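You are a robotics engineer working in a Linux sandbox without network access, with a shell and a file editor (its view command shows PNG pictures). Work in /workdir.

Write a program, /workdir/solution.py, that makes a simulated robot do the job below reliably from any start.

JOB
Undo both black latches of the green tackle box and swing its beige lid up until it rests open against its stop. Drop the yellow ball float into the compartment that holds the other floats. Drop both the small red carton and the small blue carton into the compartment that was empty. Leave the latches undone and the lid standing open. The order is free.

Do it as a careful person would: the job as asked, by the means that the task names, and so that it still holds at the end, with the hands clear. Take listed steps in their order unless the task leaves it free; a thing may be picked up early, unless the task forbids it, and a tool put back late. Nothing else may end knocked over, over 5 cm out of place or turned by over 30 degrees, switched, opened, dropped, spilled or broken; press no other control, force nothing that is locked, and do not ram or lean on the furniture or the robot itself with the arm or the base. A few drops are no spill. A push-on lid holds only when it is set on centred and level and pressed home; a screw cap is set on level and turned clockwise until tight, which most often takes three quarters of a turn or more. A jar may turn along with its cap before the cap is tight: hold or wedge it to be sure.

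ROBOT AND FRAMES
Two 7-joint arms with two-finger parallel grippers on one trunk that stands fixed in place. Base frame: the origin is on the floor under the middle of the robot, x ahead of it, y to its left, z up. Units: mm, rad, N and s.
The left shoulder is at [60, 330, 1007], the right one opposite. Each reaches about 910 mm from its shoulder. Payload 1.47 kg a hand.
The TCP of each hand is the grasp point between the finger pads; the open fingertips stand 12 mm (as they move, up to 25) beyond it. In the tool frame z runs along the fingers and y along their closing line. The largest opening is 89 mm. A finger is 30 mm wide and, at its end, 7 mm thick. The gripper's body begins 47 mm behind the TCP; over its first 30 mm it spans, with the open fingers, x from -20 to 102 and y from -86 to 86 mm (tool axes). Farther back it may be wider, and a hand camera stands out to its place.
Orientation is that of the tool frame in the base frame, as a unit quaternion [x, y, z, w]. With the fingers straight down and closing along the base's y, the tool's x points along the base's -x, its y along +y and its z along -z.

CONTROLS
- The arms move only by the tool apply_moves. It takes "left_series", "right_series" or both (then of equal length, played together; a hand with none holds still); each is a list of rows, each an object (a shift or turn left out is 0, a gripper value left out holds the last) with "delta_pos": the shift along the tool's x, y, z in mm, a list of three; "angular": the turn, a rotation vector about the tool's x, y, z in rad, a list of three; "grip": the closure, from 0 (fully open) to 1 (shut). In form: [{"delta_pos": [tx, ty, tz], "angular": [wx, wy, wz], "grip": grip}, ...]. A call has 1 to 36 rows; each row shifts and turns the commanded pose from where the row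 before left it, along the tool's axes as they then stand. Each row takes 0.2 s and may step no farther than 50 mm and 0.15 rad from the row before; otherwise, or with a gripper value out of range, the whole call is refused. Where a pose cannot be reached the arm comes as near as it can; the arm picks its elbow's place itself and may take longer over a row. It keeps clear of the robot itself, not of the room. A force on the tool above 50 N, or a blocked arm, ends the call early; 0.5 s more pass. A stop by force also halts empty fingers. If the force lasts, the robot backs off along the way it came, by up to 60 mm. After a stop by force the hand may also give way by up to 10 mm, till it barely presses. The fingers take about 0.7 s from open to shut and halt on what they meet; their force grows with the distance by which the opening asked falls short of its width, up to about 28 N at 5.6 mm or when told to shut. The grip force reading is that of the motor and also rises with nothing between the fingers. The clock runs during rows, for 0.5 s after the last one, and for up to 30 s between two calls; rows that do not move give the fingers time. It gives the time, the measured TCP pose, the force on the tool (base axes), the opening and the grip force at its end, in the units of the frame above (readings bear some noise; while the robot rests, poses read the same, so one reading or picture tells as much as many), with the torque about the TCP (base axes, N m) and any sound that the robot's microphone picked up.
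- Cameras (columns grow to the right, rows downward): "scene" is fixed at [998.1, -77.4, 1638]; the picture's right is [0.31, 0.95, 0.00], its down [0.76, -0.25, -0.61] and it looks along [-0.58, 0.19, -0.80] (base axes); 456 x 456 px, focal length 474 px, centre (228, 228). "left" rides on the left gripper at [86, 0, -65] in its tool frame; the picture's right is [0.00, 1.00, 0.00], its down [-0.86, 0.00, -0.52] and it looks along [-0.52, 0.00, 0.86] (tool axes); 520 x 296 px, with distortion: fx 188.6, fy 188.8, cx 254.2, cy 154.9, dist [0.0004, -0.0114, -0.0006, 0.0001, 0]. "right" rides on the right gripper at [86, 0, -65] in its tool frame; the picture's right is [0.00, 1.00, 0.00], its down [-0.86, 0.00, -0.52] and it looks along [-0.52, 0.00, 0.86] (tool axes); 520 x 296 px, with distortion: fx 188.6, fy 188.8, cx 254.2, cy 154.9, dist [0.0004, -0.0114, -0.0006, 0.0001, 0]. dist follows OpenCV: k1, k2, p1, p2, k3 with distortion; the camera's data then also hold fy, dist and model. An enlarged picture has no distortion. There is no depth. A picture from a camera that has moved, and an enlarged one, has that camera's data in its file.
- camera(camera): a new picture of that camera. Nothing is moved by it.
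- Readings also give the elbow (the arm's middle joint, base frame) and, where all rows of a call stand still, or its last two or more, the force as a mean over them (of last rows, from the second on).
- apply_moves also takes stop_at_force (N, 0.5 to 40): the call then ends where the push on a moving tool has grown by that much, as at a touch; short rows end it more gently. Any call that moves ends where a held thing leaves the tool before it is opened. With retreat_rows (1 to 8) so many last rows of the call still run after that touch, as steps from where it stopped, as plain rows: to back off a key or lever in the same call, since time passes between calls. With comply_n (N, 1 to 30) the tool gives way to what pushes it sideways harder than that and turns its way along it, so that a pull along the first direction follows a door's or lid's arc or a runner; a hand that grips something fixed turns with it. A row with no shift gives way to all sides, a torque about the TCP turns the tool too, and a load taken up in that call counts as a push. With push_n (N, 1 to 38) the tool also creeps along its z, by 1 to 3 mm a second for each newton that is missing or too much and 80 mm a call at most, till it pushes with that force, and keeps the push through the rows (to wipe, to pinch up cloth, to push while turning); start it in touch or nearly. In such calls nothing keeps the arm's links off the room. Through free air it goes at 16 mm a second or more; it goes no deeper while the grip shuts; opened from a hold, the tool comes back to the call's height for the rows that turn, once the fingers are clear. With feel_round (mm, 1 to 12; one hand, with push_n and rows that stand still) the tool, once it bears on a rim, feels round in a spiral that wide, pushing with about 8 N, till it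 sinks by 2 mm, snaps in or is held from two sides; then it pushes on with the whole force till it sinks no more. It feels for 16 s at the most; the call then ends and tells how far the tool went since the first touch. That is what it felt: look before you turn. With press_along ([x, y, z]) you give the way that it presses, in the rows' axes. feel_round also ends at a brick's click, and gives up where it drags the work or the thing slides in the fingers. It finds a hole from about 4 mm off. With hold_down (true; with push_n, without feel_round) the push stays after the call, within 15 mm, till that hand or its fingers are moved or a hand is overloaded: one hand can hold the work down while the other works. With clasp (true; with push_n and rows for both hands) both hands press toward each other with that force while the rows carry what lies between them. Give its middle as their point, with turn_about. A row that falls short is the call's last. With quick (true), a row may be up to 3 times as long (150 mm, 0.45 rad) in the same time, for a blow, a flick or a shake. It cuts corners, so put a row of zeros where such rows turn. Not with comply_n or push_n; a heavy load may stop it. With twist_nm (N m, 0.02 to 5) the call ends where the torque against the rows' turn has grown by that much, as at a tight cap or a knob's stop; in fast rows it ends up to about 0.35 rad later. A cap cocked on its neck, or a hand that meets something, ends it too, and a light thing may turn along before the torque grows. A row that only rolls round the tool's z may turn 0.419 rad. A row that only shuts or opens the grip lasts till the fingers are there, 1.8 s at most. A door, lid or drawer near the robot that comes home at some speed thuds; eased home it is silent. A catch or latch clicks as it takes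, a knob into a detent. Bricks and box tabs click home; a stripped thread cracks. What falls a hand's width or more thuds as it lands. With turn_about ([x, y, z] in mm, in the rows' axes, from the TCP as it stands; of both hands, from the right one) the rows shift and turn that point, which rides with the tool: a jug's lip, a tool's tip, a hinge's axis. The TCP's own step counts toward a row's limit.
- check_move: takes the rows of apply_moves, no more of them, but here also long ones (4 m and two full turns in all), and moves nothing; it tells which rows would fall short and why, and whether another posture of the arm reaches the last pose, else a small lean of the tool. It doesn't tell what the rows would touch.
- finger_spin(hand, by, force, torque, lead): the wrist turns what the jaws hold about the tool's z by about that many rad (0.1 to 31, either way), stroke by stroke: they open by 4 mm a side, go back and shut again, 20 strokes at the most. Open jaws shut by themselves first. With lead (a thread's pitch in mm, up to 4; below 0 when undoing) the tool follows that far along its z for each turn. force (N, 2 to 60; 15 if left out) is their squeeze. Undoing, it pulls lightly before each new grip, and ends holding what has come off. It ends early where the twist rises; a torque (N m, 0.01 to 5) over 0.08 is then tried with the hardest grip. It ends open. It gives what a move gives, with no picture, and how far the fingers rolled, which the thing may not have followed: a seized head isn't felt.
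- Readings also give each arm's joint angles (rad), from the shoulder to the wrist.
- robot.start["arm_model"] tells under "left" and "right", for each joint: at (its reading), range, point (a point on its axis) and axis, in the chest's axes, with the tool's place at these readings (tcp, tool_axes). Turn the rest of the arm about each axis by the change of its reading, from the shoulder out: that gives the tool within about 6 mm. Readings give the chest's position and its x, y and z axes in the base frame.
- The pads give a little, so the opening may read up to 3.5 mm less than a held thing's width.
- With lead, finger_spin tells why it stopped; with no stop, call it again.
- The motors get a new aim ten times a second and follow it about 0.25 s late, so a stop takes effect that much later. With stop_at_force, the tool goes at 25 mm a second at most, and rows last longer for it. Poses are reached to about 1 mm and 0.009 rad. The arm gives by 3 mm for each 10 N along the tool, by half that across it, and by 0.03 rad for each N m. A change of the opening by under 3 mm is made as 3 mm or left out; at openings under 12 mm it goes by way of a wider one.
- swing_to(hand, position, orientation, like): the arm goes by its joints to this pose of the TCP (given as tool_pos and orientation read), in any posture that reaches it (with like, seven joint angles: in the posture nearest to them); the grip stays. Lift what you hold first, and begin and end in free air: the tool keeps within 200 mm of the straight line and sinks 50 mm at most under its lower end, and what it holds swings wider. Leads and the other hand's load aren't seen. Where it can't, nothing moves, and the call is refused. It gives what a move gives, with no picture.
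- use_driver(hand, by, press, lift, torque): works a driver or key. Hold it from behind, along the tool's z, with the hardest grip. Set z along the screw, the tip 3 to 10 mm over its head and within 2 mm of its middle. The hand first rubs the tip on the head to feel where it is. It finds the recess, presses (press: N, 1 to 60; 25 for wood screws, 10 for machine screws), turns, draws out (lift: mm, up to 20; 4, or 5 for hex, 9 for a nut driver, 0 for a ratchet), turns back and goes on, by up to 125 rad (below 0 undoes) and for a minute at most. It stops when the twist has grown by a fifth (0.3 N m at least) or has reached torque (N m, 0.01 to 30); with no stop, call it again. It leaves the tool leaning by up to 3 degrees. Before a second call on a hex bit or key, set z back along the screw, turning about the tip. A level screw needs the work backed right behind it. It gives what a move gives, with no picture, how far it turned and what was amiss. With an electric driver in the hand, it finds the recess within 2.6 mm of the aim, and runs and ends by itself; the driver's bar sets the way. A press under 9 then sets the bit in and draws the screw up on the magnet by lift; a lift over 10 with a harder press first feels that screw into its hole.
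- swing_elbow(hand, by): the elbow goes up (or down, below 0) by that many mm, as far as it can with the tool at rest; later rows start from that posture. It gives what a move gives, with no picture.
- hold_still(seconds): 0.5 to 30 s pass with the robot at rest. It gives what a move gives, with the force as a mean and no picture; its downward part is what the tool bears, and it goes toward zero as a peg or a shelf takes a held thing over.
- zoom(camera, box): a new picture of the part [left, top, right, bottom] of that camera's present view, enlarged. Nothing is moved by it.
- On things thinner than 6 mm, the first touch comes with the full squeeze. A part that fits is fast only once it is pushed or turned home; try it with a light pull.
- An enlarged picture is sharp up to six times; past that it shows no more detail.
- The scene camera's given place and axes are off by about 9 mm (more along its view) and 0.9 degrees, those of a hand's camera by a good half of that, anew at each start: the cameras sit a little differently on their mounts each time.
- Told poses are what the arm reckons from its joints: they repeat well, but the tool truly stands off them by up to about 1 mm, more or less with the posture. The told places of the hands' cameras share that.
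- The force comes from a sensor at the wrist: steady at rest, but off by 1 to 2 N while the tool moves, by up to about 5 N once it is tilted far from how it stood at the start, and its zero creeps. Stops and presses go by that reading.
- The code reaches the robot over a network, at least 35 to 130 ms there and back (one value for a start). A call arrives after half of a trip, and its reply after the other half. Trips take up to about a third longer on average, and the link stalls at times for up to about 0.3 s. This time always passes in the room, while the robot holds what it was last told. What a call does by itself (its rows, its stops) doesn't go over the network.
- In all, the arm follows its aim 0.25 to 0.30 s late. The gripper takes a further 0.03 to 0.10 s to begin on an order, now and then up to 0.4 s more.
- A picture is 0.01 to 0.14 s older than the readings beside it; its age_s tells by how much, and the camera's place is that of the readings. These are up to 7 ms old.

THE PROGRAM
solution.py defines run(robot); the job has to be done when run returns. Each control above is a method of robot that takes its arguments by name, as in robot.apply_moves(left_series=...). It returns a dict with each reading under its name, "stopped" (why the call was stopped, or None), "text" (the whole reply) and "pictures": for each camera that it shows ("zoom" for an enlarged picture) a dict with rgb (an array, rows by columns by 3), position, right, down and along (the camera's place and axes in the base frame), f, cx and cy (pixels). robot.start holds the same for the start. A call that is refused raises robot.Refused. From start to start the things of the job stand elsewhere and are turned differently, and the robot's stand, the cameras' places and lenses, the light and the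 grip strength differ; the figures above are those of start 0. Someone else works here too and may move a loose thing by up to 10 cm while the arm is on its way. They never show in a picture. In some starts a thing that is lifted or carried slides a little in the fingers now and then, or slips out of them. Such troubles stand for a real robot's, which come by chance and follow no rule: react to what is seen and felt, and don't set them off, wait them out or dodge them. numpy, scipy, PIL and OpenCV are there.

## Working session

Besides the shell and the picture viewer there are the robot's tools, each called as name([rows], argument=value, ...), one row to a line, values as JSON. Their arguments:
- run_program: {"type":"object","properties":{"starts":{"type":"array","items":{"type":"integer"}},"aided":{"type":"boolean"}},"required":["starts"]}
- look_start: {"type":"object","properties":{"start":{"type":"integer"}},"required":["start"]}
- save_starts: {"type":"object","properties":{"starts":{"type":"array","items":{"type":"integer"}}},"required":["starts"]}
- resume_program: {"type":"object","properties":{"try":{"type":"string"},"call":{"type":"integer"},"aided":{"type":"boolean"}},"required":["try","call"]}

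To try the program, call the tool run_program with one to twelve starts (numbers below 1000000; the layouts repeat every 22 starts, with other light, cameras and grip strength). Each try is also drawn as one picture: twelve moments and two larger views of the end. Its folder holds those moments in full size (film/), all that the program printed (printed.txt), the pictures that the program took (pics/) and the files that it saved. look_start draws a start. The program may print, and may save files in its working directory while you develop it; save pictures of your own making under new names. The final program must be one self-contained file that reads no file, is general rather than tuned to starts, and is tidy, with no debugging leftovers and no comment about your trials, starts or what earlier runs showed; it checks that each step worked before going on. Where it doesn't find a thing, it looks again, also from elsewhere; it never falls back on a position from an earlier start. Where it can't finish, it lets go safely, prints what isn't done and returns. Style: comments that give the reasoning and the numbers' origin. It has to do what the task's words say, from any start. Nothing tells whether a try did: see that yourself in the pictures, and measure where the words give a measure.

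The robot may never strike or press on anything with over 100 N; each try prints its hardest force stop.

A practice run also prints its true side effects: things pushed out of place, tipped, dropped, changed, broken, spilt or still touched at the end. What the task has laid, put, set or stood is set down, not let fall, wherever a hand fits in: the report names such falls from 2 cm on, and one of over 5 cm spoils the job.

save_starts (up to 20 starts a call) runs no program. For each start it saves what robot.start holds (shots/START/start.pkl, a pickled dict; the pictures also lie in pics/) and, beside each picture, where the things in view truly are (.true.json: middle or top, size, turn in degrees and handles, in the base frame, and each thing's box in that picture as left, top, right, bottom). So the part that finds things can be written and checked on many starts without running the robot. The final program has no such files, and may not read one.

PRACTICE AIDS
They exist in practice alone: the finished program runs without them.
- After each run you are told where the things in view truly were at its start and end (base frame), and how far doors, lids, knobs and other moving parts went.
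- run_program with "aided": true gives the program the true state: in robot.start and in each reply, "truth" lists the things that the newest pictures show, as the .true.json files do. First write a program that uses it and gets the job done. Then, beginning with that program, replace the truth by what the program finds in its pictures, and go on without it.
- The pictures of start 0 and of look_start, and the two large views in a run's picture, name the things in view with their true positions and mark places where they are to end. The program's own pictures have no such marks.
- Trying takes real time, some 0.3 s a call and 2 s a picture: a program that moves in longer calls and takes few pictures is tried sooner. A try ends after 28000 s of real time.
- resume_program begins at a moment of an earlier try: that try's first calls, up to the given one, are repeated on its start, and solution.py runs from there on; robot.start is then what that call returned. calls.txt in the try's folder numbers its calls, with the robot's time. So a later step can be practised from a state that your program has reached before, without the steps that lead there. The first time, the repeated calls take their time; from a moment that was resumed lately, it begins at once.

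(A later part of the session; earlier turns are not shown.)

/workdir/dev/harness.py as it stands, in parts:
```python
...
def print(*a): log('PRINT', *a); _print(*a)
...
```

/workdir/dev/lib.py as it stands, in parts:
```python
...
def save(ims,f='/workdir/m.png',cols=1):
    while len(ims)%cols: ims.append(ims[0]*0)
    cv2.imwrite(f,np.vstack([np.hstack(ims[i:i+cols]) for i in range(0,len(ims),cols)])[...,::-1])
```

run_program(starts=[2012,2013,2014,2015,2016,2017,2018,2019,2020,2021,2023])

```text
start 2012: the program ran to its end; ended at 317 s after 210 calls; force stops 0; side effects: none; picture: runs/039_start2012/film.png
truly, at the start (base frame, mm): left tackle box latch middle [511.0, 95.0, 823.0], turned to -0.0 degrees (shut 0.0, open 80.0); right tackle box latch middle [511.0, -95.0, 823.0], turned to -0.0 degrees (shut 0.0, open 80.0); tackle box lid middle [599.0, 0.0, 827.0], turned to -0.0 degrees (shut 0.0, open 104.0); fishing float middle [557.0, -430.0, 778.0], turned 146.0 degrees; carton of swivels middle [467.0, -120.0, 770.0], turned -140.0 degrees; carton of snaps middle [536.0, 270.0, 770.0], turned 129.0 degrees
truly, at the end (base frame, mm): left tackle box latch middle [500.0, 90.0, 807.0], turned to 80.0 degrees (shut 0.0, open 80.0); right tackle box latch middle [505.0, -99.0, 807.0], turned to 80.0 degrees (shut 0.0, open 80.0); tackle box lid middle [724.0, 2.0, 906.0], turned to 104.0 degrees (shut 0.0, open 104.0); fishing float middle [614.0, -30.0, 782.0], turned 146.0 degrees; tackle box float compartment top [611.0, -2.0, 764.0], turned -88.0 degrees; carton of swivels middle [651.0, -111.0, 774.0], turned -89.0 degrees; tackle box flasher compartment top [614.0, -104.0, 764.0], turned -88.0 degrees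; carton of snaps middle [587.0, -115.0, 774.0], turned 92.0 degrees; small lead sinker middle [545.0, 106.0, 770.0], turned -91.0 degrees; small lead sinker middle [575.0, 98.0, 770.0], turned -97.0 degrees
truly, parts that move: left tackle box latch turns from 0 (shut) to 80 (open) degrees: -0 at the start, -0 to 80 on the way, 80 at the end; right tackle box latch turns from 0 (shut) to 80 (open) degrees: -0 at the start, -0 to 80 on the way, 80 at the end; tackle box lid turns from 0 (shut) to 104 (open) degrees: -0 at the start, -0 to 104 on the way, 104 at the end
all done

start 2013: the program ran to its end; ended at 349 s after 236 calls; force stops 0; side effects: none; picture: runs/039_start2013/film.png
truly, at the start (base frame, mm): left tackle box latch middle [561.0, 145.0, 823.0], turned to -0.0 degrees (shut 0.0, open 80.0); right tackle box latch middle [561.0, -45.0, 823.0], turned to -0.0 degrees (shut 0.0, open 80.0); tackle box lid middle [649.0, 50.0, 827.0], turned to -0.0 degrees (shut 0.0, open 104.0); fishing float middle [583.0, -272.0, 778.0], turned -92.0 degrees; carton of swivels middle [502.0, -399.0, 770.0], turned -68.0 degrees; carton of snaps middle [501.0, 132.0, 770.0], turned 129.0 degrees
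truly, at the end (base frame, mm): left tackle box latch middle [548.0, 146.0, 807.0], turned to 80.0 degrees (shut 0.0, open 80.0); right tackle box latch middle [550.0, -44.0, 807.0], turned to 80.0 degrees (shut 0.0, open 80.0); tackle box lid middle [770.0, 52.0, 906.0], turned to 104.0 degrees (shut 0.0, open 104.0); fishing float middle [663.0, 19.0, 782.0], turned -91.0 degrees; tackle box float compartment top [657.0, 50.0, 764.0], turned -90.0 degrees; carton of swivels middle [704.0, -67.0, 774.0], turned -91.0 degrees; tackle box flasher compartment top [658.0, -52.0, 764.0], turned -90.0 degrees; carton of snaps middle [640.0, -44.0, 774.0], turned -150.0 degrees; small lead sinker middle [594.0, 160.0, 770.0], turned -92.0 degrees; small lead sinker middle [624.0, 152.0, 770.0], turned -99.0 degrees
truly, parts that move: left tackle box latch turns from 0 (shut) to 80 (open) degrees: -0 at the start, -0 to 80 on the way, 80 at the end; right tackle box latch turns from 0 (shut) to 80 (open) degrees: -0 at the start, -0 to 80 on the way, 80 at the end; tackle box lid turns from 0 (shut) to 104 (open) degrees: -0 at the start, -0 to 104 on the way, 104 at the end
trying the blue carton again, since it no longer lies where it was seen
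all done

start 2014: the program ran to its end; ended at 345 s after 225 calls; force stops 0; side effects: none; picture: runs/039_start2014/film.png
truly, at the start (base frame, mm): left tackle box latch middle [561.0, 145.0, 823.0], turned to -0.0 degrees (shut 0.0, open 80.0); right tackle box latch middle [561.0, -45.0, 823.0], turned to -0.0 degrees (shut 0.0, open 80.0); tackle box lid middle [649.0, 50.0, 827.0], turned to -0.0 degrees (shut 0.0, open 104.0); fishing float middle [519.0, -392.0, 778.0], turned 78.0 degrees; carton of swivels middle [541.0, -285.0, 770.0], turned -94.0 degrees; carton of snaps middle [694.0, 272.0, 770.0], turned -129.0 degrees
truly, at the end (base frame, mm): left tackle box latch middle [549.0, 142.0, 807.0], turned to 80.0 degrees (shut 0.0, open 80.0); right tackle box latch middle [548.0, -48.0, 807.0], turned to 80.0 degrees (shut 0.0, open 80.0); tackle box lid middle [769.0, 45.0, 906.0], turned to 104.0 degrees (shut 0.0, open 104.0); fishing float middle [655.0, 18.0, 782.0], turned 53.0 degrees; tackle box float compartment top [657.0, 45.0, 764.0], turned -90.0 degrees; carton of swivels middle [696.0, -69.0, 774.0], turned -90.0 degrees; tackle box flasher compartment top [656.0, -57.0, 764.0], turned -90.0 degrees; carton of snaps middle [636.0, -61.0, 774.0], turned -121.0 degrees; small lead sinker middle [595.0, 156.0, 770.0], turned -93.0 degrees; small lead sinker middle [625.0, 147.0, 770.0], turned -100.0 degrees
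truly, parts that move: left tackle box latch turns from 0 (shut) to 80 (open) degrees: -0 at the start, -0 to 80 on the way, 80 at the end; right tackle box latch turns from 0 (shut) to 80 (open) degrees: -0 at the start, -0 to 80 on the way, 80 at the end; tackle box lid turns from 0 (shut) to 104 (open) degrees: -0 at the start, -0 to 104 on the way, 104 at the end
trying the yellow float again, since it no longer lies where it was seen
all done

start 2015: the program ran to its end; ended at 344 s after 222 calls; force stops 0; side effects: none; picture: runs/039_start2015/film.png
truly, at the start (base frame, mm): left tackle box latch middle [561.0, 145.0, 823.0], turned to -0.0 degrees (shut 0.0, open 80.0); right tackle box latch middle [561.0, -45.0, 823.0], turned to -0.0 degrees (shut 0.0, open 80.0); tackle box lid middle [649.0, 50.0, 827.0], turned to -0.0 degrees (shut 0.0, open 104.0); fishing float middle [521.0, -52.0, 778.0], turned -91.0 degrees; carton of swivels middle [601.0, -440.0, 770.0], turned -136.0 degrees; carton of snaps middle [638.0, 326.0, 770.0], turned -24.0 degrees
truly, at the end (base frame, mm): left tackle box latch middle [548.0, 140.0, 807.0], turned to 80.0 degrees (shut 0.0, open 80.0); right tackle box latch middle [558.0, -50.0, 807.0], turned to 80.0 degrees (shut 0.0, open 80.0); tackle box lid middle [774.0, 57.0, 906.0], turned to 104.0 degrees (shut 0.0, open 104.0); fishing float middle [665.0, 24.0, 782.0], turned -2.0 degrees; tackle box float compartment top [662.0, 50.0, 764.0], turned -87.0 degrees; carton of swivels middle [709.0, -62.0, 774.0], turned -88.0 degrees; tackle box flasher compartment top [667.0, -52.0, 764.0], turned -87.0 degrees; carton of snaps middle [648.0, -45.0, 774.0], turned -57.0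 degrees; small lead sinker middle [594.0, 157.0, 770.0], turned -89.0 degrees; small lead sinker middle [624.0, 150.0, 770.0], turned -96.0 degrees
truly, parts that move: left tackle box latch turns from 0 (shut) to 80 (open) degrees: -0 at the start, -0 to 80 on the way, 80 at the end; right tackle box latch turns from 0 (shut) to 80 (open) degrees: -0 at the start, -0 to 80 on the way, 80 at the end; tackle box lid turns from 0 (shut) to 104 (open) degrees: -0 at the start, -0 to 104 on the way, 104 at the end
all done

start 2016: the program ran to its end; ended at 322 s after 221 calls; force stops 0; side effects: none; picture: runs/039_start2016/film.png
truly, at the start (base frame, mm): left tackle box latch middle [561.0, 195.0, 823.0], turned to -0.0 degrees (shut 0.0, open 80.0); right tackle box latch middle [561.0, 5.0, 823.0], turned to -0.0 degrees (shut 0.0, open 80.0); tackle box lid middle [649.0, 100.0, 827.0], turned to -0.0 degrees (shut 0.0, open 104.0); fishing float middle [504.0, -366.0, 778.0], turned -131.0 degrees; carton of swivels middle [681.0, -264.0, 770.0], turned 175.0 degrees; carton of snaps middle [698.0, 399.0, 770.0], turned -123.0 degrees
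truly, at the end (base frame, mm): left tackle box latch middle [550.0, 193.0, 807.0], turned to 80.0 degrees (shut 0.0, open 80.0); right tackle box latch middle [556.0, 3.0, 807.0], turned to 80.0 degrees (shut 0.0, open 80.0); tackle box lid middle [774.0, 106.0, 906.0], turned to 104.0 degrees (shut 0.0, open 104.0); fishing float middle [665.0, 76.0, 782.0], turned -130.0 degrees; tackle box float compartment top [661.0, 101.0, 764.0], turned -88.0 degrees; carton of swivels middle [705.0, -4.0, 774.0], turned 92.0 degrees; tackle box flasher compartment top [665.0, -1.0, 764.0], turned -88.0 degrees; carton of snaps middle [648.0, -4.0, 774.0], turned -118.0 degrees; small lead sinker middle [596.0, 209.0, 770.0], turned -91.0 degrees; small lead sinker middle [625.0, 202.0, 770.0], turned -97.0 degrees; medium lead sinker middle [657.0, 210.0, 772.0], turned -78.0 degrees
truly, parts that move: left tackle box latch turns from 0 (shut) to 80 (open) degrees: -0 at the start, -0 to 80 on the way, 80 at the end; right tackle box latch turns from 0 (shut) to 80 (open) degrees: -0 at the start, -0 to 80 on the way, 80 at the end; tackle box lid turns from 0 (shut) to 104 (open) degrees: -0 at the start, -0 to 104 on the way, 104 at the end
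all done

start 2017: the program ran to its end; ended at 337 s after 231 calls; force stops 0; side effects: none; picture: runs/039_start2017/film.png
truly, at the start (base frame, mm): left tackle box latch middle [561.0, 145.0, 823.0], turned to -0.0 degrees (shut 0.0, open 80.0); right tackle box latch middle [561.0, -45.0, 823.0], turned to -0.0 degrees (shut 0.0, open 80.0); tackle box lid middle [649.0, 50.0, 827.0], turned to -0.0 degrees (shut 0.0, open 104.0); fishing float middle [545.0, -140.0, 778.0], turned -141.0 degrees; carton of swivels middle [512.0, -394.0, 770.0], turned 164.0 degrees; carton of snaps middle [549.0, 334.0, 770.0], turned 80.0 degrees
truly, at the end (base frame, mm): left tackle box latch middle [547.0, 139.0, 807.0], turned to 80.0 degrees (shut 0.0, open 80.0); right tackle box latch middle [552.0, -51.0, 807.0], turned to 80.0 degrees (shut 0.0, open 80.0); tackle box lid middle [771.0, 51.0, 906.0], turned to 104.0 degrees (shut 0.0, open 104.0); fishing float middle [611.0, 74.0, 782.0], turned -139.0 degrees; tackle box float compartment top [658.0, 46.0, 764.0], turned -88.0 degrees; carton of swivels middle [698.0, -65.0, 774.0], turned 93.0 degrees; tackle box flasher compartment top [661.0, -56.0, 764.0], turned -88.0 degrees; carton of snaps middle [639.0, -67.0, 774.0], turned 93.0 degrees; small lead sinker middle [593.0, 155.0, 770.0], turned -91.0 degrees; small lead sinker middle [623.0, 147.0, 770.0], turned -98.0 degrees
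truly, parts that move: left tackle box latch turns from 0 (shut) to 80 (open) degrees: -0 at the start, -0 to 80 on the way, 80 at the end; right tackle box latch turns from 0 (shut) to 80 (open) degrees: -0 at the start, -0 to 80 on the way, 80 at the end; tackle box lid turns from 0 (shut) to 104 (open) degrees: -0 at the start, -0 to 104 on the way, 104 at the end
all done

start 2018: the program ran to its end; ended at 326 s after 222 calls; force stops 0; side effects: none; picture: runs/039_start2018/film.png
truly, at the start (base frame, mm): left tackle box latch middle [561.0, 95.0, 823.0], turned to -0.0 degrees (shut 0.0, open 80.0); right tackle box latch middle [561.0, -95.0, 823.0], turned to -0.0 degrees (shut 0.0, open 80.0); tackle box lid middle [649.0, 0.0, 827.0], turned to -0.0 degrees (shut 0.0, open 104.0); fishing float middle [673.0, -476.0, 778.0], turned 114.0 degrees; carton of swivels middle [561.0, -439.0, 770.0], turned 49.0 degrees; carton of snaps middle [660.0, 213.0, 770.0], turned -128.0 degrees
truly, at the end (base frame, mm): left tackle box latch middle [550.0, 94.0, 807.0], turned to 80.0 degrees (shut 0.0, open 80.0); right tackle box latch middle [550.0, -96.0, 807.0], turned to 80.0 degrees (shut 0.0, open 80.0); tackle box lid middle [771.0, 0.0, 906.0], turned to 104.0 degrees (shut 0.0, open 104.0); fishing float middle [660.0, -35.0, 782.0], turned 118.0 degrees; tackle box float compartment top [658.0, -2.0, 764.0], turned -90.0 degrees; carton of swivels middle [700.0, -115.0, 774.0], turned 90.0 degrees; tackle box flasher compartment top [658.0, -104.0, 764.0], turned -90.0 degrees; carton of snaps middle [640.0, -89.0, 774.0], turned -90.0 degrees; small lead sinker middle [596.0, 108.0, 770.0], turned -92.0 degrees
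truly, parts that move: left tackle box latch turns from 0 (shut) to 80 (open) degrees: -0 at the start, -0 to 80 on the way, 80 at the end; right tackle box latch turns from 0 (shut) to 80 (open) degrees: -0 at the start, -0 to 80 on the way, 80 at the end; tackle box lid turns from 0 (shut) to 104 (open) degrees: -0 at the start, -0 to 104 on the way, 104 at the end
all done

start 2019: the program ran to its end; ended at 338 s after 224 calls; force stops 0; side effects: none; picture: runs/039_start2019/film.png
truly, at the start (base frame, mm): left tackle box latch middle [561.0, 195.0, 823.0], turned to -0.0 degrees (shut 0.0, open 80.0); right tackle box latch middle [561.0, 5.0, 823.0], turned to -0.0 degrees (shut 0.0, open 80.0); tackle box lid middle [649.0, 100.0, 827.0], turned to -0.0 degrees (shut 0.0, open 104.0); fishing float middle [546.0, -150.0, 778.0], turned -3.0 degrees; carton of swivels middle [557.0, -438.0, 770.0], turned 99.0 degrees; carton of snaps middle [718.0, 297.0, 770.0], turned 14.0 degrees
truly, at the end (base frame, mm): left tackle box latch middle [552.0, 189.0, 807.0], turned to 80.0 degrees (shut 0.0, open 80.0); right tackle box latch middle [558.0, -1.0, 807.0], turned to 80.0 degrees (shut 0.0, open 80.0); tackle box lid middle [776.0, 101.0, 906.0], turned to 104.0 degrees (shut 0.0, open 104.0); fishing float middle [669.0, 71.0, 782.0], turned -4.0 degrees; tackle box float compartment top [663.0, 97.0, 764.0], turned -88.0 degrees; carton of swivels middle [706.0, -8.0, 774.0], turned 94.0 degrees; tackle box flasher compartment top [666.0, -5.0, 764.0], turned -88.0 degrees; carton of snaps middle [636.0, -11.0, 774.0], turned -28.0 degrees; small lead sinker middle [597.0, 205.0, 770.0], turned -91.0 degrees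; small lead sinker middle [627.0, 197.0, 770.0], turned -97.0 degrees; medium lead sinker middle [658.0, 206.0, 772.0], turned -78.0 degrees
truly, parts that move: left tackle box latch turns from 0 (shut) to 80 (open) degrees: -0 at the start, -0 to 80 on the way, 80 at the end; right tackle box latch turns from 0 (shut) to 80 (open) degrees: -0 at the start, -0 to 80 on the way, 80 at the end; tackle box lid turns from 0 (shut) to 104 (open) degrees: -0 at the start, -0 to 104 on the way, 104 at the end
all done

start 2020: the program ran to its end; ended at 369 s after 258 calls; force stops 0; side effects: none; picture: runs/039_start2020/film.png
truly, at the start (base frame, mm): left tackle box latch middle [561.0, 95.0, 823.0], turned to -0.0 degrees (shut 0.0, open 80.0); right tackle box latch middle [561.0, -95.0, 823.0], turned to -0.0 degrees (shut 0.0, open 80.0); tackle box lid middle [649.0, 0.0, 827.0], turned to -0.0 degrees (shut 0.0, open 104.0); fishing float middle [552.0, -299.0, 778.0], turned 35.0 degrees; carton of swivels middle [539.0, -431.0, 770.0], turned 105.0 degrees; carton of snaps middle [718.0, 275.0, 770.0], turned 87.0 degrees
truly, at the end (base frame, mm): left tackle box latch middle [551.0, 91.0, 807.0], turned to 80.0 degrees (shut 0.0, open 80.0); right tackle box latch middle [553.0, -99.0, 807.0], turned to 80.0 degrees (shut 0.0, open 80.0); tackle box lid middle [773.0, -2.0, 906.0], turned to 104.0 degrees (shut 0.0, open 104.0); fishing float middle [655.0, -40.0, 783.0], turned 31.0 degrees; tackle box float compartment top [661.0, -4.0, 764.0], turned -89.0 degrees; carton of swivels middle [703.0, -117.0, 774.0], turned 91.0 degrees; tackle box flasher compartment top [662.0, -106.0, 764.0], turned -89.0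 degrees; carton of snaps middle [641.0, -117.0, 774.0], turned 89.0 degrees; small lead sinker middle [597.0, 105.0, 770.0], turned -92.0 degrees
truly, parts that move: left tackle box latch turns from 0 (shut) to 80 (open) degrees: -0 at the start, -0 to 80 on the way, 80 at the end; right tackle box latch turns from 0 (shut) to 80 (open) degrees: -0 at the start, -0 to 80 on the way, 80 at the end; tackle box lid turns from 0 (shut) to 104 (open) degrees: -0 at the start, -0 to 104 on the way, 104 at the end
trying the blue carton again, since it could not be set down in the box
all done

start 2021: the program ran to its end; ended at 406 s after 276 calls; force stops 0; side effects: none; picture: runs/039_start2021/film.png
truly, at the start (base frame, mm): left tackle box latch middle [561.0, 195.0, 823.0], turned to -0.0 degrees (shut 0.0, open 80.0); right tackle box latch middle [561.0, 5.0, 823.0], turned to -0.0 degrees (shut 0.0, open 80.0); tackle box lid middle [649.0, 100.0, 827.0], turned to -0.0 degrees (shut 0.0, open 104.0); fishing float middle [552.0, -109.0, 778.0], turned -103.0 degrees; carton of swivels middle [691.0, -358.0, 770.0], turned 33.0 degrees; carton of snaps middle [691.0, 380.0, 770.0], turned 104.0 degrees
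truly, at the end (base frame, mm): left tackle box latch middle [544.0, 184.0, 807.0], turned to 80.0 degrees (shut 0.0, open 80.0); right tackle box latch middle [552.0, -5.0, 807.0], turned to 80.0 degrees (shut 0.0, open 80.0); tackle box lid middle [769.0, 100.0, 906.0], turned to 104.0 degrees (shut 0.0, open 104.0); fishing float middle [662.0, 63.0, 782.0], turned -102.0 degrees; tackle box float compartment top [656.0, 94.0, 764.0], turned -87.0 degrees; carton of swivels middle [703.0, -16.0, 774.0], turned 92.0 degrees; tackle box flasher compartment top [661.0, -8.0, 764.0], turned -87.0 degrees; carton of snaps middle [641.0, -13.0, 774.0], turned 63.0 degrees; small lead sinker middle [589.0, 201.0, 770.0], turned -90.0 degrees; small lead sinker middle [619.0, 194.0, 770.0], turned -97.0 degrees; medium lead sinker middle [651.0, 203.0, 772.0], turned -78.0 degrees
truly, parts that move: left tackle box latch turns from 0 (shut) to 80 (open) degrees: -0 at the start, -0 to 80 on the way, 80 at the end; right tackle box latch turns from 0 (shut) to 80 (open) degrees: -0 at the start, -0 to 80 on the way, 80 at the end; tackle box lid turns from 0 (shut) to 104 (open) degrees: -0 at the start, -0 to 104 on the way, 104 at the end
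all done

start 2023: the program ran to its end; ended at 337 s after 233 calls; force stops 0; side effects: none; picture: runs/039_start2023/film.png
truly, at the start (base frame, mm): left tackle box latch middle [561.0, 145.0, 823.0], turned to -0.0 degrees (shut 0.0, open 80.0); right tackle box latch middle [561.0, -45.0, 823.0], turned to -0.0 degrees (shut 0.0, open 80.0); tackle box lid middle [649.0, 50.0, 827.0], turned to -0.0 degrees (shut 0.0, open 104.0); fishing float middle [569.0, -290.0, 778.0], turned 144.0 degrees; carton of swivels middle [596.0, -356.0, 770.0], turned 135.0 degrees; carton of snaps middle [506.0, 124.0, 770.0], turned -93.0 degrees
truly, at the end (base frame, mm): left tackle box latch middle [548.0, 138.0, 807.0], turned to 80.0 degrees (shut 0.0, open 80.0); right tackle box latch middle [555.0, -52.0, 807.0], turned to 80.0 degrees (shut 0.0, open 80.0); tackle box lid middle [772.0, 51.0, 906.0], turned to 104.0 degrees (shut 0.0, open 104.0); fishing float middle [664.0, 13.0, 782.0], turned 144.0 degrees; tackle box float compartment top [660.0, 46.0, 764.0], turned -88.0 degrees; carton of swivels middle [705.0, -69.0, 774.0], turned 89.0 degrees; tackle box flasher compartment top [663.0, -56.0, 764.0], turned -88.0 degrees; carton of snaps middle [639.0, -34.0, 774.0], turned -179.0 degrees; small lead sinker middle [594.0, 154.0, 770.0], turned -90.0 degrees; small lead sinker middle [624.0, 146.0, 770.0], turned -97.0 degrees
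truly, parts that move: left tackle box latch turns from 0 (shut) to 80 (open) degrees: -0 at the start, -0 to 80 on the way, 80 at the end; right tackle box latch turns from 0 (shut) to 80 (open) degrees: -0 at the start, -0 to 80 on the way, 80 at the end; tackle box lid turns from 0 (shut) to 104 (open) degrees: -0 at the start, -0 to 104 on the way, 104 at the end
trying the blue carton again, since it no longer lies where it was seen
all done
```

```bash
cd /workdir; python3 -c "
print(sorted(s%22 for s in list(range(1011,1022))+[2012,2013,2014,2015,2016,2017,2018,2019,2020,2021,2023]))"; md5sum solution.py runs/039_*/solution.py | cut -c1-32 | sort | uniq -c
```

```text
[0, 1, 2, 3, 4, 5, 6, 7, 8, 9, 10, 11, 12, 13, 14, 15, 16, 17, 18, 19, 21, 21]
     12 36a2153137e90640d90d44915bfee07f
```

```bash
cd /workdir && cat > dev/mont.py <<'E'
"""mont.py RUN first last [cols] -> m_x.png"""
from PIL import Image, ImageDraw
import json,glob,os,sys
d=f'/workdir/runs/{sys.argv[1]}/pics/'; a,b=int(sys.argv[2]),int(sys.argv[3]); c=int(sys.argv[4]) if len(sys.argv)>4 else 3
fs=sorted(glob.glob(d+'*.png')); print([os.path.basename(f)[:5] for f in fs])
sel=[f for f in fs if a<=int(os.path.basename(f)[:3])<=b and 'scene' not in f]
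W=Image.new('RGB',(520*c,296*((len(sel)+c-1)//c)))
for i,f in enumerate(sel):
    im=Image.open(f).convert('RGB'); ImageDraw.Draw(im).text((5,5),os.path.basename(f),fill='yellow'); W.paste(im,(520*(i%c),296*(i//c)))
    print(os.path.basename(f), json.load(open(f[:-4]+'.json'))['position'])
W.save(sys.argv[5] if len(sys.argv)>5 else '/workdir/m_x.png')
E
python3 dev/mont.py 039_start2020 165 235 3 m_2020.png; python3 dev/mont.py 039_start2021 0 0 | head -1; awk '{printf "%s:%s:%s ", $1,$2,substr($4,1,5)}' runs/039_start2020/calls.txt | cut -d' ' -f135-215
```

```text
['000_l', '000_r', '000_s', '006_l', '010_l', '013_l', '021_r', '025_r', '029_r', '034_r', '044_l', '056_l', '064_l', '074_r', '085_r', '094_r', '108_r', '116_r', '119_r', '123_r', '128_r', '132_r', '138_r', '143_r', '149_r', '153_r', '156_r', '160_r', '165_r', '169_r', '175_r', '180_r', '183_r', '187_r', '190_r', '195_r', '210_r', '213_r', '217_r', '222_r', '225_r', '232_r', '236_r', '243_r', '249_l', '254_l', '258_l', '264_l', '268_l', '272_l', '279_l', '285_r', '289_r']
165_right.png [518.3, -345.7, 912.7]
169_right.png [518.1, -346.3, 852.8]
175_right.png [640.8, -118.2, 934.3]
180_right.png [679.0, -29.9, 935.5]
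183_right.png [678.3, -30.7, 936.7]
187_right.png [678.4, -30.8, 936.9]
190_right.png [677.9, -30.0, 936.1]
195_right.png [677.9, -30.0, 936.5]
210_right.png [552.0, -221.4, 989.8]
213_right.png [634.0, -174.6, 993.9]
217_right.png [594.0, -321.9, 991.8]
222_right.png [628.7, -171.7, 911.4]
225_right.png [628.7, -171.4, 851.4]
232_right.png [641.2, -117.4, 935.3]
['000_l', '000_r', '000_s', '006_l', '010_l', '013_l', '021_r', '025_r', '029_r', '037_l', '051_l', '063_l', '075_l', '084_l', '098_l', '109_l', '121_l', '129_l', '138_r', '150_r', '161_r', '169_r', '186_l', '194_l', '197_l', '203_r', '209_r', '212_r', '218_r', '222_r', '229_r', '232_r', '236_r', '239_r', '244_r', '248_r', '254_r', '258_r', '261_r', '266_r', '272_r', '279_l', '284_l', '287_l', '293_l', '298_l', '304_l', '307_l', '310_l']
135:214.7:check 136:219.2:check 137:219.4:check 138:221.2:apply 139:221.3:camer 140:222.2:apply 141:224.7:apply 142:224.7:camer 143:226.7:apply 144:226.8:check 145:227.7:apply 146:230.5:apply 147:231.7:apply 148:231.8:camer 149:235.9:check 150:236.0:check 151:237.4:apply 152:237.5:camer 153:239.1:apply 154:240.0:apply 155:240.0:camer 156:243.3:check 157:243.4:check 158:244.3:apply 159:244.3:camer 160:246.0:apply 161:247.0:apply 162:247.0:camer 163:250.1:check 164:250.2:check 165:251.1:apply 166:251.1:camer 167:252.9:apply 168:253.7:apply 169:253.8:check 170:255.4:apply 171:258.9:apply 172:261.4:apply 173:262.4:apply 174:263.6:apply 175:263.7:check 176:265.9:apply 177:267.2:swing 178:267.5:check 179:269.5:apply 180:269.6:camer 181:271.2:check 182:273.9:apply 183:273.9:camer 184:275.0:check 185:278.2:apply 186:278.2:camer 187:279.7:check 188:283.5:check 189:283.6:check 190:286.4:apply 191:286.5:camer 192:287.5:apply 193:289.9:apply 194:289.9:camer 195:291.8:apply 196:292.0:check 197:292.8:apply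 198:294.1:apply 199:295.8:apply 200:295.9:camer 201:299.2:check 202:299.4:check 203:301.6:apply 204:301.7:camer 205:306.4:apply 206:307.5:apply 207:308.7:apply 208:308.9:check 209:312.2:apply 210:312.2:camer 211:313.4:check 212:316.0:apply 213:316.9:swing 214:317.1:check 215:319.8:apply
```

View /workdir/m_2020.png

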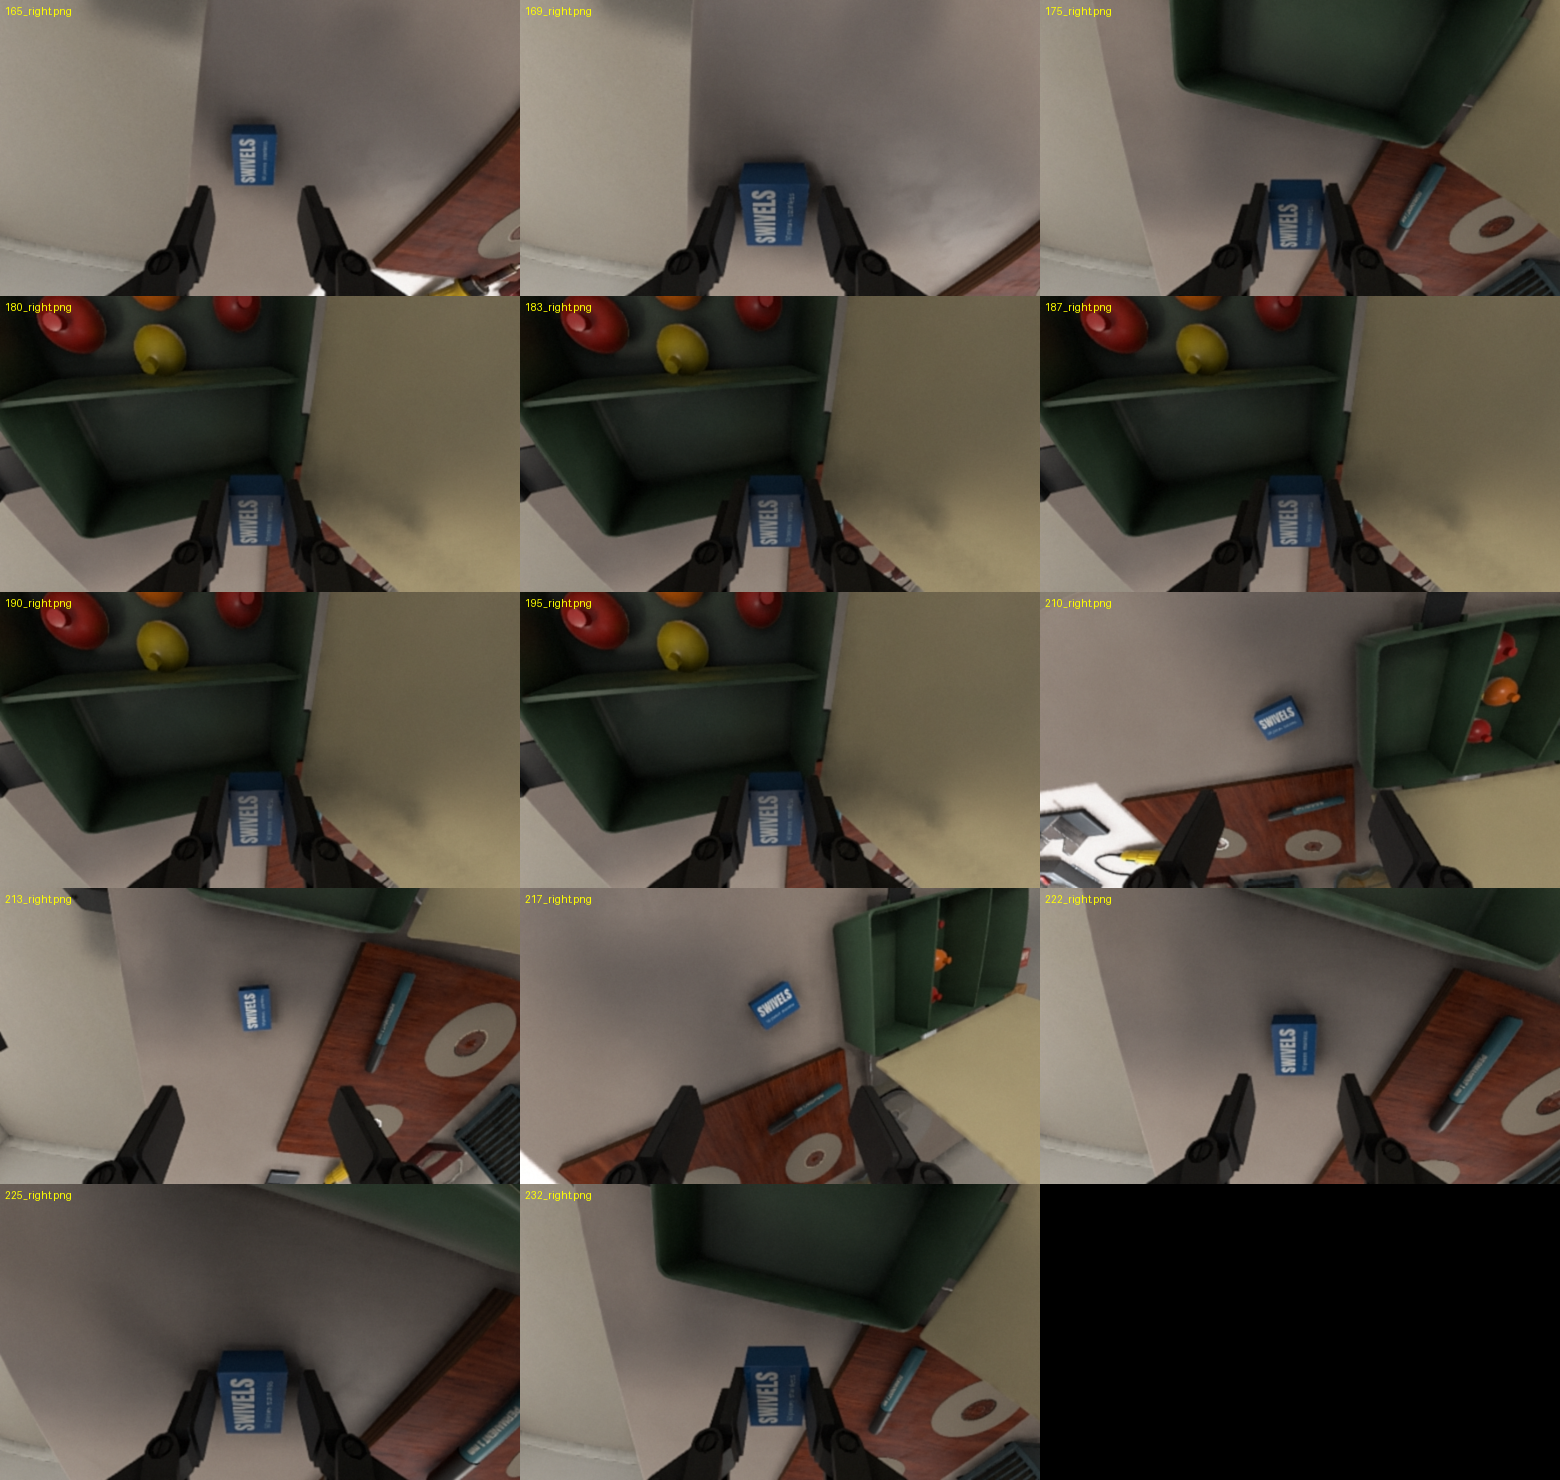

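View /workdir/runs/039_start2021/film.png

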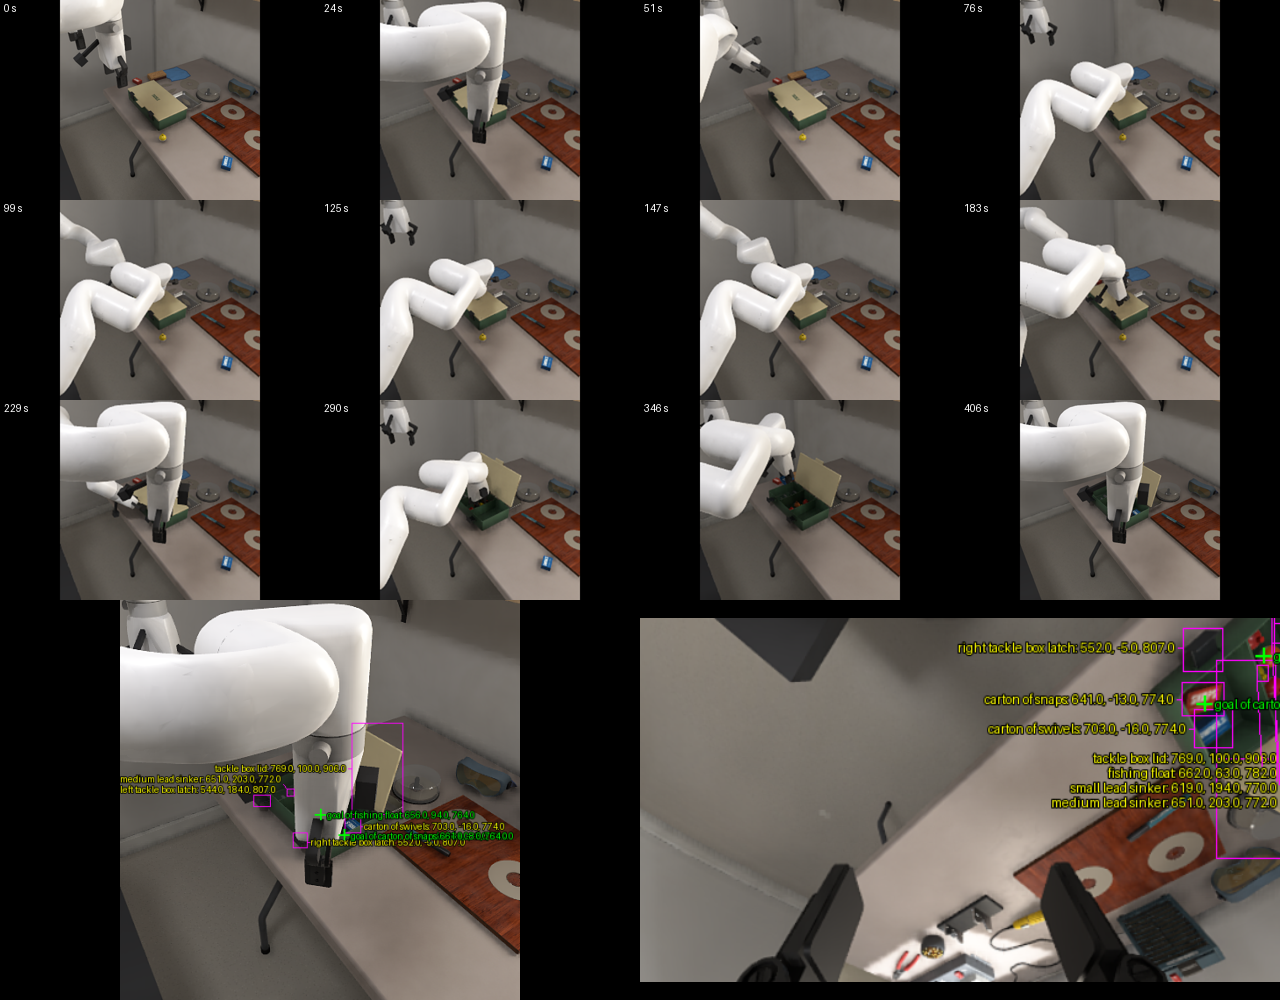

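```bash
cd /workdir && python3 dev/mont.py 039_start2021 51 169 3 m_2021.png >/dev/null; awk '{printf "%s:%s:%s ", $1,$2,substr($4,1,5)}' runs/039_start2021/calls.txt | cut -d' ' -f36-150; cat runs/039_start2020/pics/175_right.json; grep -A22 ">> pull_latch" runs/036_start100/log.txt | grep -v seen | cut -c1-230 | head -70
```

```text
36:73.5:apply 37:75.3:apply 38:75.6:check 39:78.6:apply 40:78.6:camer 41:78.9:check 42:80.3:apply 43:81.9:apply 44:83.1:apply 45:87.3:apply 46:89.0:apply 47:90.0:apply 48:90.2:check 49:91.4:apply 50:91.5:camer 51:91.8:check 52:93.2:apply 53:94.0:apply 54:95.2:apply 55:98.8:apply 56:100.4:apply 57:101.5:apply 58:101.7:check 59:102.9:apply 60:102.9:camer 61:104.2:apply 62:104.4:check 63:110.8:apply 64:111.6:swing 65:111.9:check 66:114.0:apply 67:114.1:camer 68:114.4:check 69:116.6:apply 70:117.4:swing 71:117.6:check 72:123.2:apply 73:124.8:apply 74:126.2:apply 75:128.1:apply 76:128.3:check 77:131.5:apply 78:131.6:camer 79:131.8:check 80:133.1:apply 81:134.0:apply 82:135.2:apply 83:138.8:apply 84:140.5:apply 85:141.5:apply 86:141.7:check 87:143.1:apply 88:143.2:camer 89:143.5:check 90:144.7:apply 91:145.5:apply 92:146.7:apply 93:150.3:apply 94:152.1:apply 95:153.9:apply 96:154.1:check 97:155.3:apply 98:155.4:camer 99:157.3:apply 100:157.5:check 101:163.2:apply 102:164.9:swing 103:165.1:check 104:167.2:apply 105:167.3:camer 106:167.5:check 107:173.9:apply 108:175.5:apply 109:176.9:apply 110:178.8:apply 111:179.0:check 112:181.5:apply 113:181.6:camer 114:181.9:check 115:183.2:apply 116:184.8:apply 117:186.1:apply 118:189.7:apply 119:191.3:apply 120:192.3:apply 121:192.5:check 122:193.7:apply 123:193.8:camer 124:194.0:check 125:196.0:apply 126:197.0:apply 127:198.2:apply 128:201.8:apply 129:203.6:apply 130:205.4:apply 131:205.7:check 132:207.0:apply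 133:207.1:camer 134:209.1:apply 135:209.2:check 136:214.9:apply 137:216.1:swing 138:216.3:check 139:218.1:apply 140:218.2:camer 141:218.5:check 142:221.1:apply 143:221.9:swing 144:222.1:check 145:225.9:apply 146:226.0:check 147:227.6:apply 148:229.2:apply 149:230.9:apply 150:243.8:apply
{"position": [640.8, -118.2, 934.3], "right": [0.9673, 0.2538, 0.0001], "down": [0.2168, -0.8263, 0.5199], "along": [0.132, -0.5028, -0.8542], "f": 188.6, "cx": 254.2, "cy": 154.9, "fy": 188.8, "dist": [0.0004, -0.0114, -0.0006, 0.0001, 0], "model": "radial", "age_s": 0.022}   79 #40 >> pull_latch
   81 #42   mv l 3 [600.8, 146.9, 886.1] F [0.2, -0.1, 0.1] w 0.0 22.9 q [0.3 0.3 0.1] 
   82 #43   mv l 1 [601.3, 146.7, 863.7] F [0.0, -0.5, 0.0] w 0.0 23.4 q [0.3 0.3 0.1] 
   83 #44   mv l 1 [601.7, 147.0, 858.0] F [0.1, -0.5, 1.3] w 0.0 21.1 q [0.3 0.3 0.1] ['stopped in row 1 (left hand): the force on the tool changed by as much as was asked; the commanded pose now li']
   88 #45   mv l 15 [547.8, 147.7, 859.2] F [-1.3, -0.7, 1.9] w 0.0 21.9 q [0.3 0.2 0.1] 
   89 #46   mv l 6 [545.3, 148.0, 858.4] F [-1.4, -0.4, 1.9] w 0.0 21.9 q [0.3 0.2 0.1] ['stopped in row 5 (left hand): the force on the tool changed by as much as was asked; the commanded pose now li']
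   90 #47   mv l 2 [547.4, 148.7, 917.0] F [-0.1, 0.0, 0.5] w 0.0 22.8 q [0.3 0.1 0.1] 
   92 #49   mv l 3 [561.5, 123.5, 1006.4] F [0.0, -0.3, 0.1] w 0.0 22.8 q [0.3 0.  0.1] 
   92 #50 BOX True [652.2  53.5 758.6] 0.5 lid 0.0 latch [10, 5] | true [-0.0, -0.0, -0.0] hinge err [ 0.2  0.2 -1.4]
   92 #50 >> pull_latch
   94 #52   mv l 3 [599.5, 147.5, 886.6] F [-0.1, -0.1, 0.1] w 0.0 22.9 q [0.3 0.3 0.1] 
   95 #53   mv l 1 [599.3, 146.9, 863.5] F [0.2, -0.2, 0.1] w 0.0 22.1 q [0.3 0.3 0.1] 
   97 #54   mv l 1 [598.3, 146.9, 858.0] F [-0.3, 0.7, 1.8] w 0.0 22.1 q [0.3 0.3 0.1] ['stopped in row 1 (left hand): the force on the tool changed by as much as was asked; the commanded pose now li']
  100 #55   mv l 14 [547.7, 147.3, 857.8] F [0.2, 0.1, 0.1] w 0.0 22.8 q [0.3 0.2 0.1] 
  102 #56   mv l 6 [533.8, 147.1, 844.6] F [1.1, 0.2, 3.2] w 0.0 21.8 q [0.3 0.2 0.1] 
  104 #57   mv l 2 [533.5, 147.2, 901.8] F [0.2, -0.1, 0.2] w 0.0 22.7 q [0.3 0.1 0.1] 
  105 #59   mv l 3 [560.8, 126.1, 1005.5] F [-0.1, -0.1, 0.5] w 0.0 22.9 q [0.3 0.  0.1] 
  105 #60 BOX True [651.7  54.5 758.6] 1.0 lid 0.0 latch [75, 5] | true [-0.0, 80.0, -0.0] hinge err [ 0.7 -0.1 -1.4]
  108 #61   mv r 2 [677.0, 91.3, 892.1] F [-0.7, -0.4, 1.0] w 0.0 22.1 q [0.3 0.7 0.3] 
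  114 #63   mv r 25 [399.3, -328.0, 1109.2] F [0.0, -0.3, 0.5] w 0.0 22.3 q [ 0.  -0.5 -0. ] 
  117 #66   mv l 2 [562.2, 80.7, 1006.2] F [0.3, 0.0, 0.3] w 88.7 0.1 q [0.3 0.1 0.2] 
  117 #67 BOX True [650.8  53.9 758.6] 1.0 lid 0.0 latch [75, 15] | true [-0.0, 80.0, 0.0] hinge err [-0.2  0.4 -1.4]
  117 #67 >> undo_latch
  124 #69   mv l 29 [675.6, 14.0, 900.9] F [0.3, -0.2, 0.2] w 0.0 22.6 q [ 0.4  0.6 -0. ] 
  126 #70   mv l 1 [676.2, 13.4, 862.4] F [0.2, -0.2, 0.1] w 0.0 22.5 q [0.4 0.6 0. ] 
  127 #71   mv l 1 [676.6, 13.7, 852.5] F [0.3, -0.1, 0.9] w 0.0 22.7 q [0.4 0.6 0. ] ['stopped in row 1 (left hand): the force on the tool changed by as much as was asked; the commanded pose now li']
  129 #72   mv l 6 [678.4, 12.6, 851.7] F [-9.9, 4.5, 30.3] w 0.0 22.8 q [0.3 0.7 0.1] 
  133 #74   mv r 9 [563.6, -27.8, 1007.1] F [-0.4, -0.4, 0.3] w 0.0 22.8 q [0.3 0.2 0.2] 
  133 #75 BOX True [653.5  52.4 758.6] 0.8 lid 0.0 latch [80, 5] | true [-0.0, 80.0, -0.0] hinge err [ 0.5 -0.3 -1.4]
  133 #75 >> pull_latch
  134 #77   mv r 3 [602.6, -43.6, 885.7] F [-0.6, -0.6, 0.2] w 0.0 22.6 q [0.4 0.4 0.2] 
  136 #78   mv r 1 [602.9, -43.9, 863.3] F [-0.7, -0.3, 0.3] w 0.0 22.5 q [0.4 0.5 0.1] 
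  137 #79   mv r 1 [603.1, -44.0, 857.7] F [0.1, -0.4, 1.4] w 0.0 22.1 q [0.4 0.5 0.1] ['stopped in row 1 (right hand): the force on the tool changed by as much as was asked; the commanded pose now l']
  141 #80   mv r 15 [550.0, -44.0, 858.8] F [-0.3, -0.7, 1.4] w 0.0 22.5 q [0.4 0.3 0.2] 
  143 #81   mv r 6 [544.8, -43.1, 857.2] F [-2.7, -0.5, 2.4] w 0.0 22.4 q [0.4 0.3 0.2] ['stopped in row 6 (right hand): the force on the tool changed by as much as was asked; the commanded pose now l']
  144 #82   mv r 2 [547.0, -43.9, 915.6] F [-0.6, -0.6, 0.2] w 0.0 22.4 q [0.4 0.2 0.2] 
  145 #84   mv r 3 [566.9, -28.7, 1006.3] F [-0.5, -0.3, 0.3] w 0.0 22.8 q [0.3 0.2 0.2] 
  145 #85 BOX True [653.1  51.3 758.6] 0.5 lid 0.0 latch [80, 5] | true [-0.0, 80.0, -0.0] hinge err [ 0.1  0.1 -1.4]
  145 #85 >> pull_latch
  147 #87   mv r 3 [603.6, -43.8, 886.3] F [-0.4, -0.5, 0.4] w 0.0 22.8 q [0.4 0.4 0.2] 
  148 #88   mv r 1 [602.2, -43.4, 863.1] F [-0.7, -0.4, 0.3] w 0.0 22.2 q [0.4 0.5 0.2] 
  149 #89   mv r 1 [602.1, -44.5, 857.9] F [0.0, -0.5, 1.2] w 0.0 22.5 q [0.4 0.5 0.2] ['stopped in row 1 (right hand): the force on the tool changed by as much as was asked; the commanded pose now l']
  153 #90   mv r 14 [549.7, -43.9, 857.9] F [-0.4, -0.1, -0.1] w 0.0 22.6 q [0.4 0.3 0.2] 
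  154 #91   mv r 6 [536.0, -44.4, 844.3] F [0.2, -0.6, 3.2] w 0.0 22.4 q [0.4 0.3 0.2] 
  156 #92   mv r 2 [534.9, -44.2, 902.2] F [-0.7, -0.4, 0.3] w 0.0 22.4 q [0.4 0.2 0.2] 
  157 #94   mv r 3 [566.1, -29.0, 1003.8] F [-0.4, -0.4, 0.4] w 0.0 22.6 q [0.3 0.2 0.3] 
  157 #95 BOX True [652.4  49.4 758.6] -0.2 lid 0.0 latch [80, 75] | true [-0.0, 80.0, 80.0] hinge err [ 0.4  0.1 -1.4]
  159 #96   mv l 2 [677.4, 12.6, 896.7] F [0.2, -0.2, 0.3] w 0.0 22.6 q [0.4 0.6 0. ] 
  165 #98   mv l 25 [398.8, 328.3, 1107.8] F [-0.2, 0.2, 0.4] w 0.0 22.5 q [ 0.3 -0.5 -0.2] 
  168 #101   mv r 1 [568.4, 15.7, 1006.4] F [0.1, -0.9, 1.0] w 88.3 1.3 q [0.3 0.2 0.3] 
  168 #102 BOX True [648.3  50.9 758.6] 0.1 lid 0.0 latch [80, 80] | true [-0.0, 80.0, 80.0] hinge err [-3.7  2.1 -1.4]
  168 #102 >> raise_lid
  171 #104   mv r 9 [400.1, -329.4, 1106.7] F [-0.1, -0.3, 0.0] w 88.7 0.0 q [ 0.  -0.5 -0. ] 
  177 #107   mv l 12 [508.4, 52.1, 873.3] F [0.6, -0.2, 0.2] w 78.1 0.1 q [-0.2  0.2  0.9] 
  178 #109   mv l 1 [522.5, 51.4, 858.4] F [0.5, -0.3, 0.3] w 78.1 0.0 q [-0.2  0.3  0.8] 
  180 #110   mv l 1 [540.6, 52.1, 841.6] F [0.6, -0.4, 0.1] w 78.1 0.0 q [-0.2  0.4  0.8] 
  181 #111   mv l 1 [540.0, 51.0, 842.2] F [-0.5, -1.8, 2.2] w 60.1 16.8 q [-0.2  0.4  0.8] 
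  194 #112   mv l 21 [750.8, 52.1, 1023.2] F [1.1, -2.4, 8.0] w 60.1 17.0 q [-0.1  0.7  0.9] 
  196 #113   mv l 1 [750.9, 52.3, 1023.1] F [0.3, -0.1, 0.2] w 77.5 0.0 q [-0.1  0.7  0.9] 
  198 #114   mv l 2 [717.6, 51.5, 1065.4] F [0.4, -0.1, 0.2] w 77.5 0.0 q [-0.2  0.6  0.9] 
  199 #116   mv l 4 [558.7, 78.4, 1006.0] F [0.3, 0.1, 0.2] w 88.7 0.1 q [-0.8  0.2  1.4] 
```

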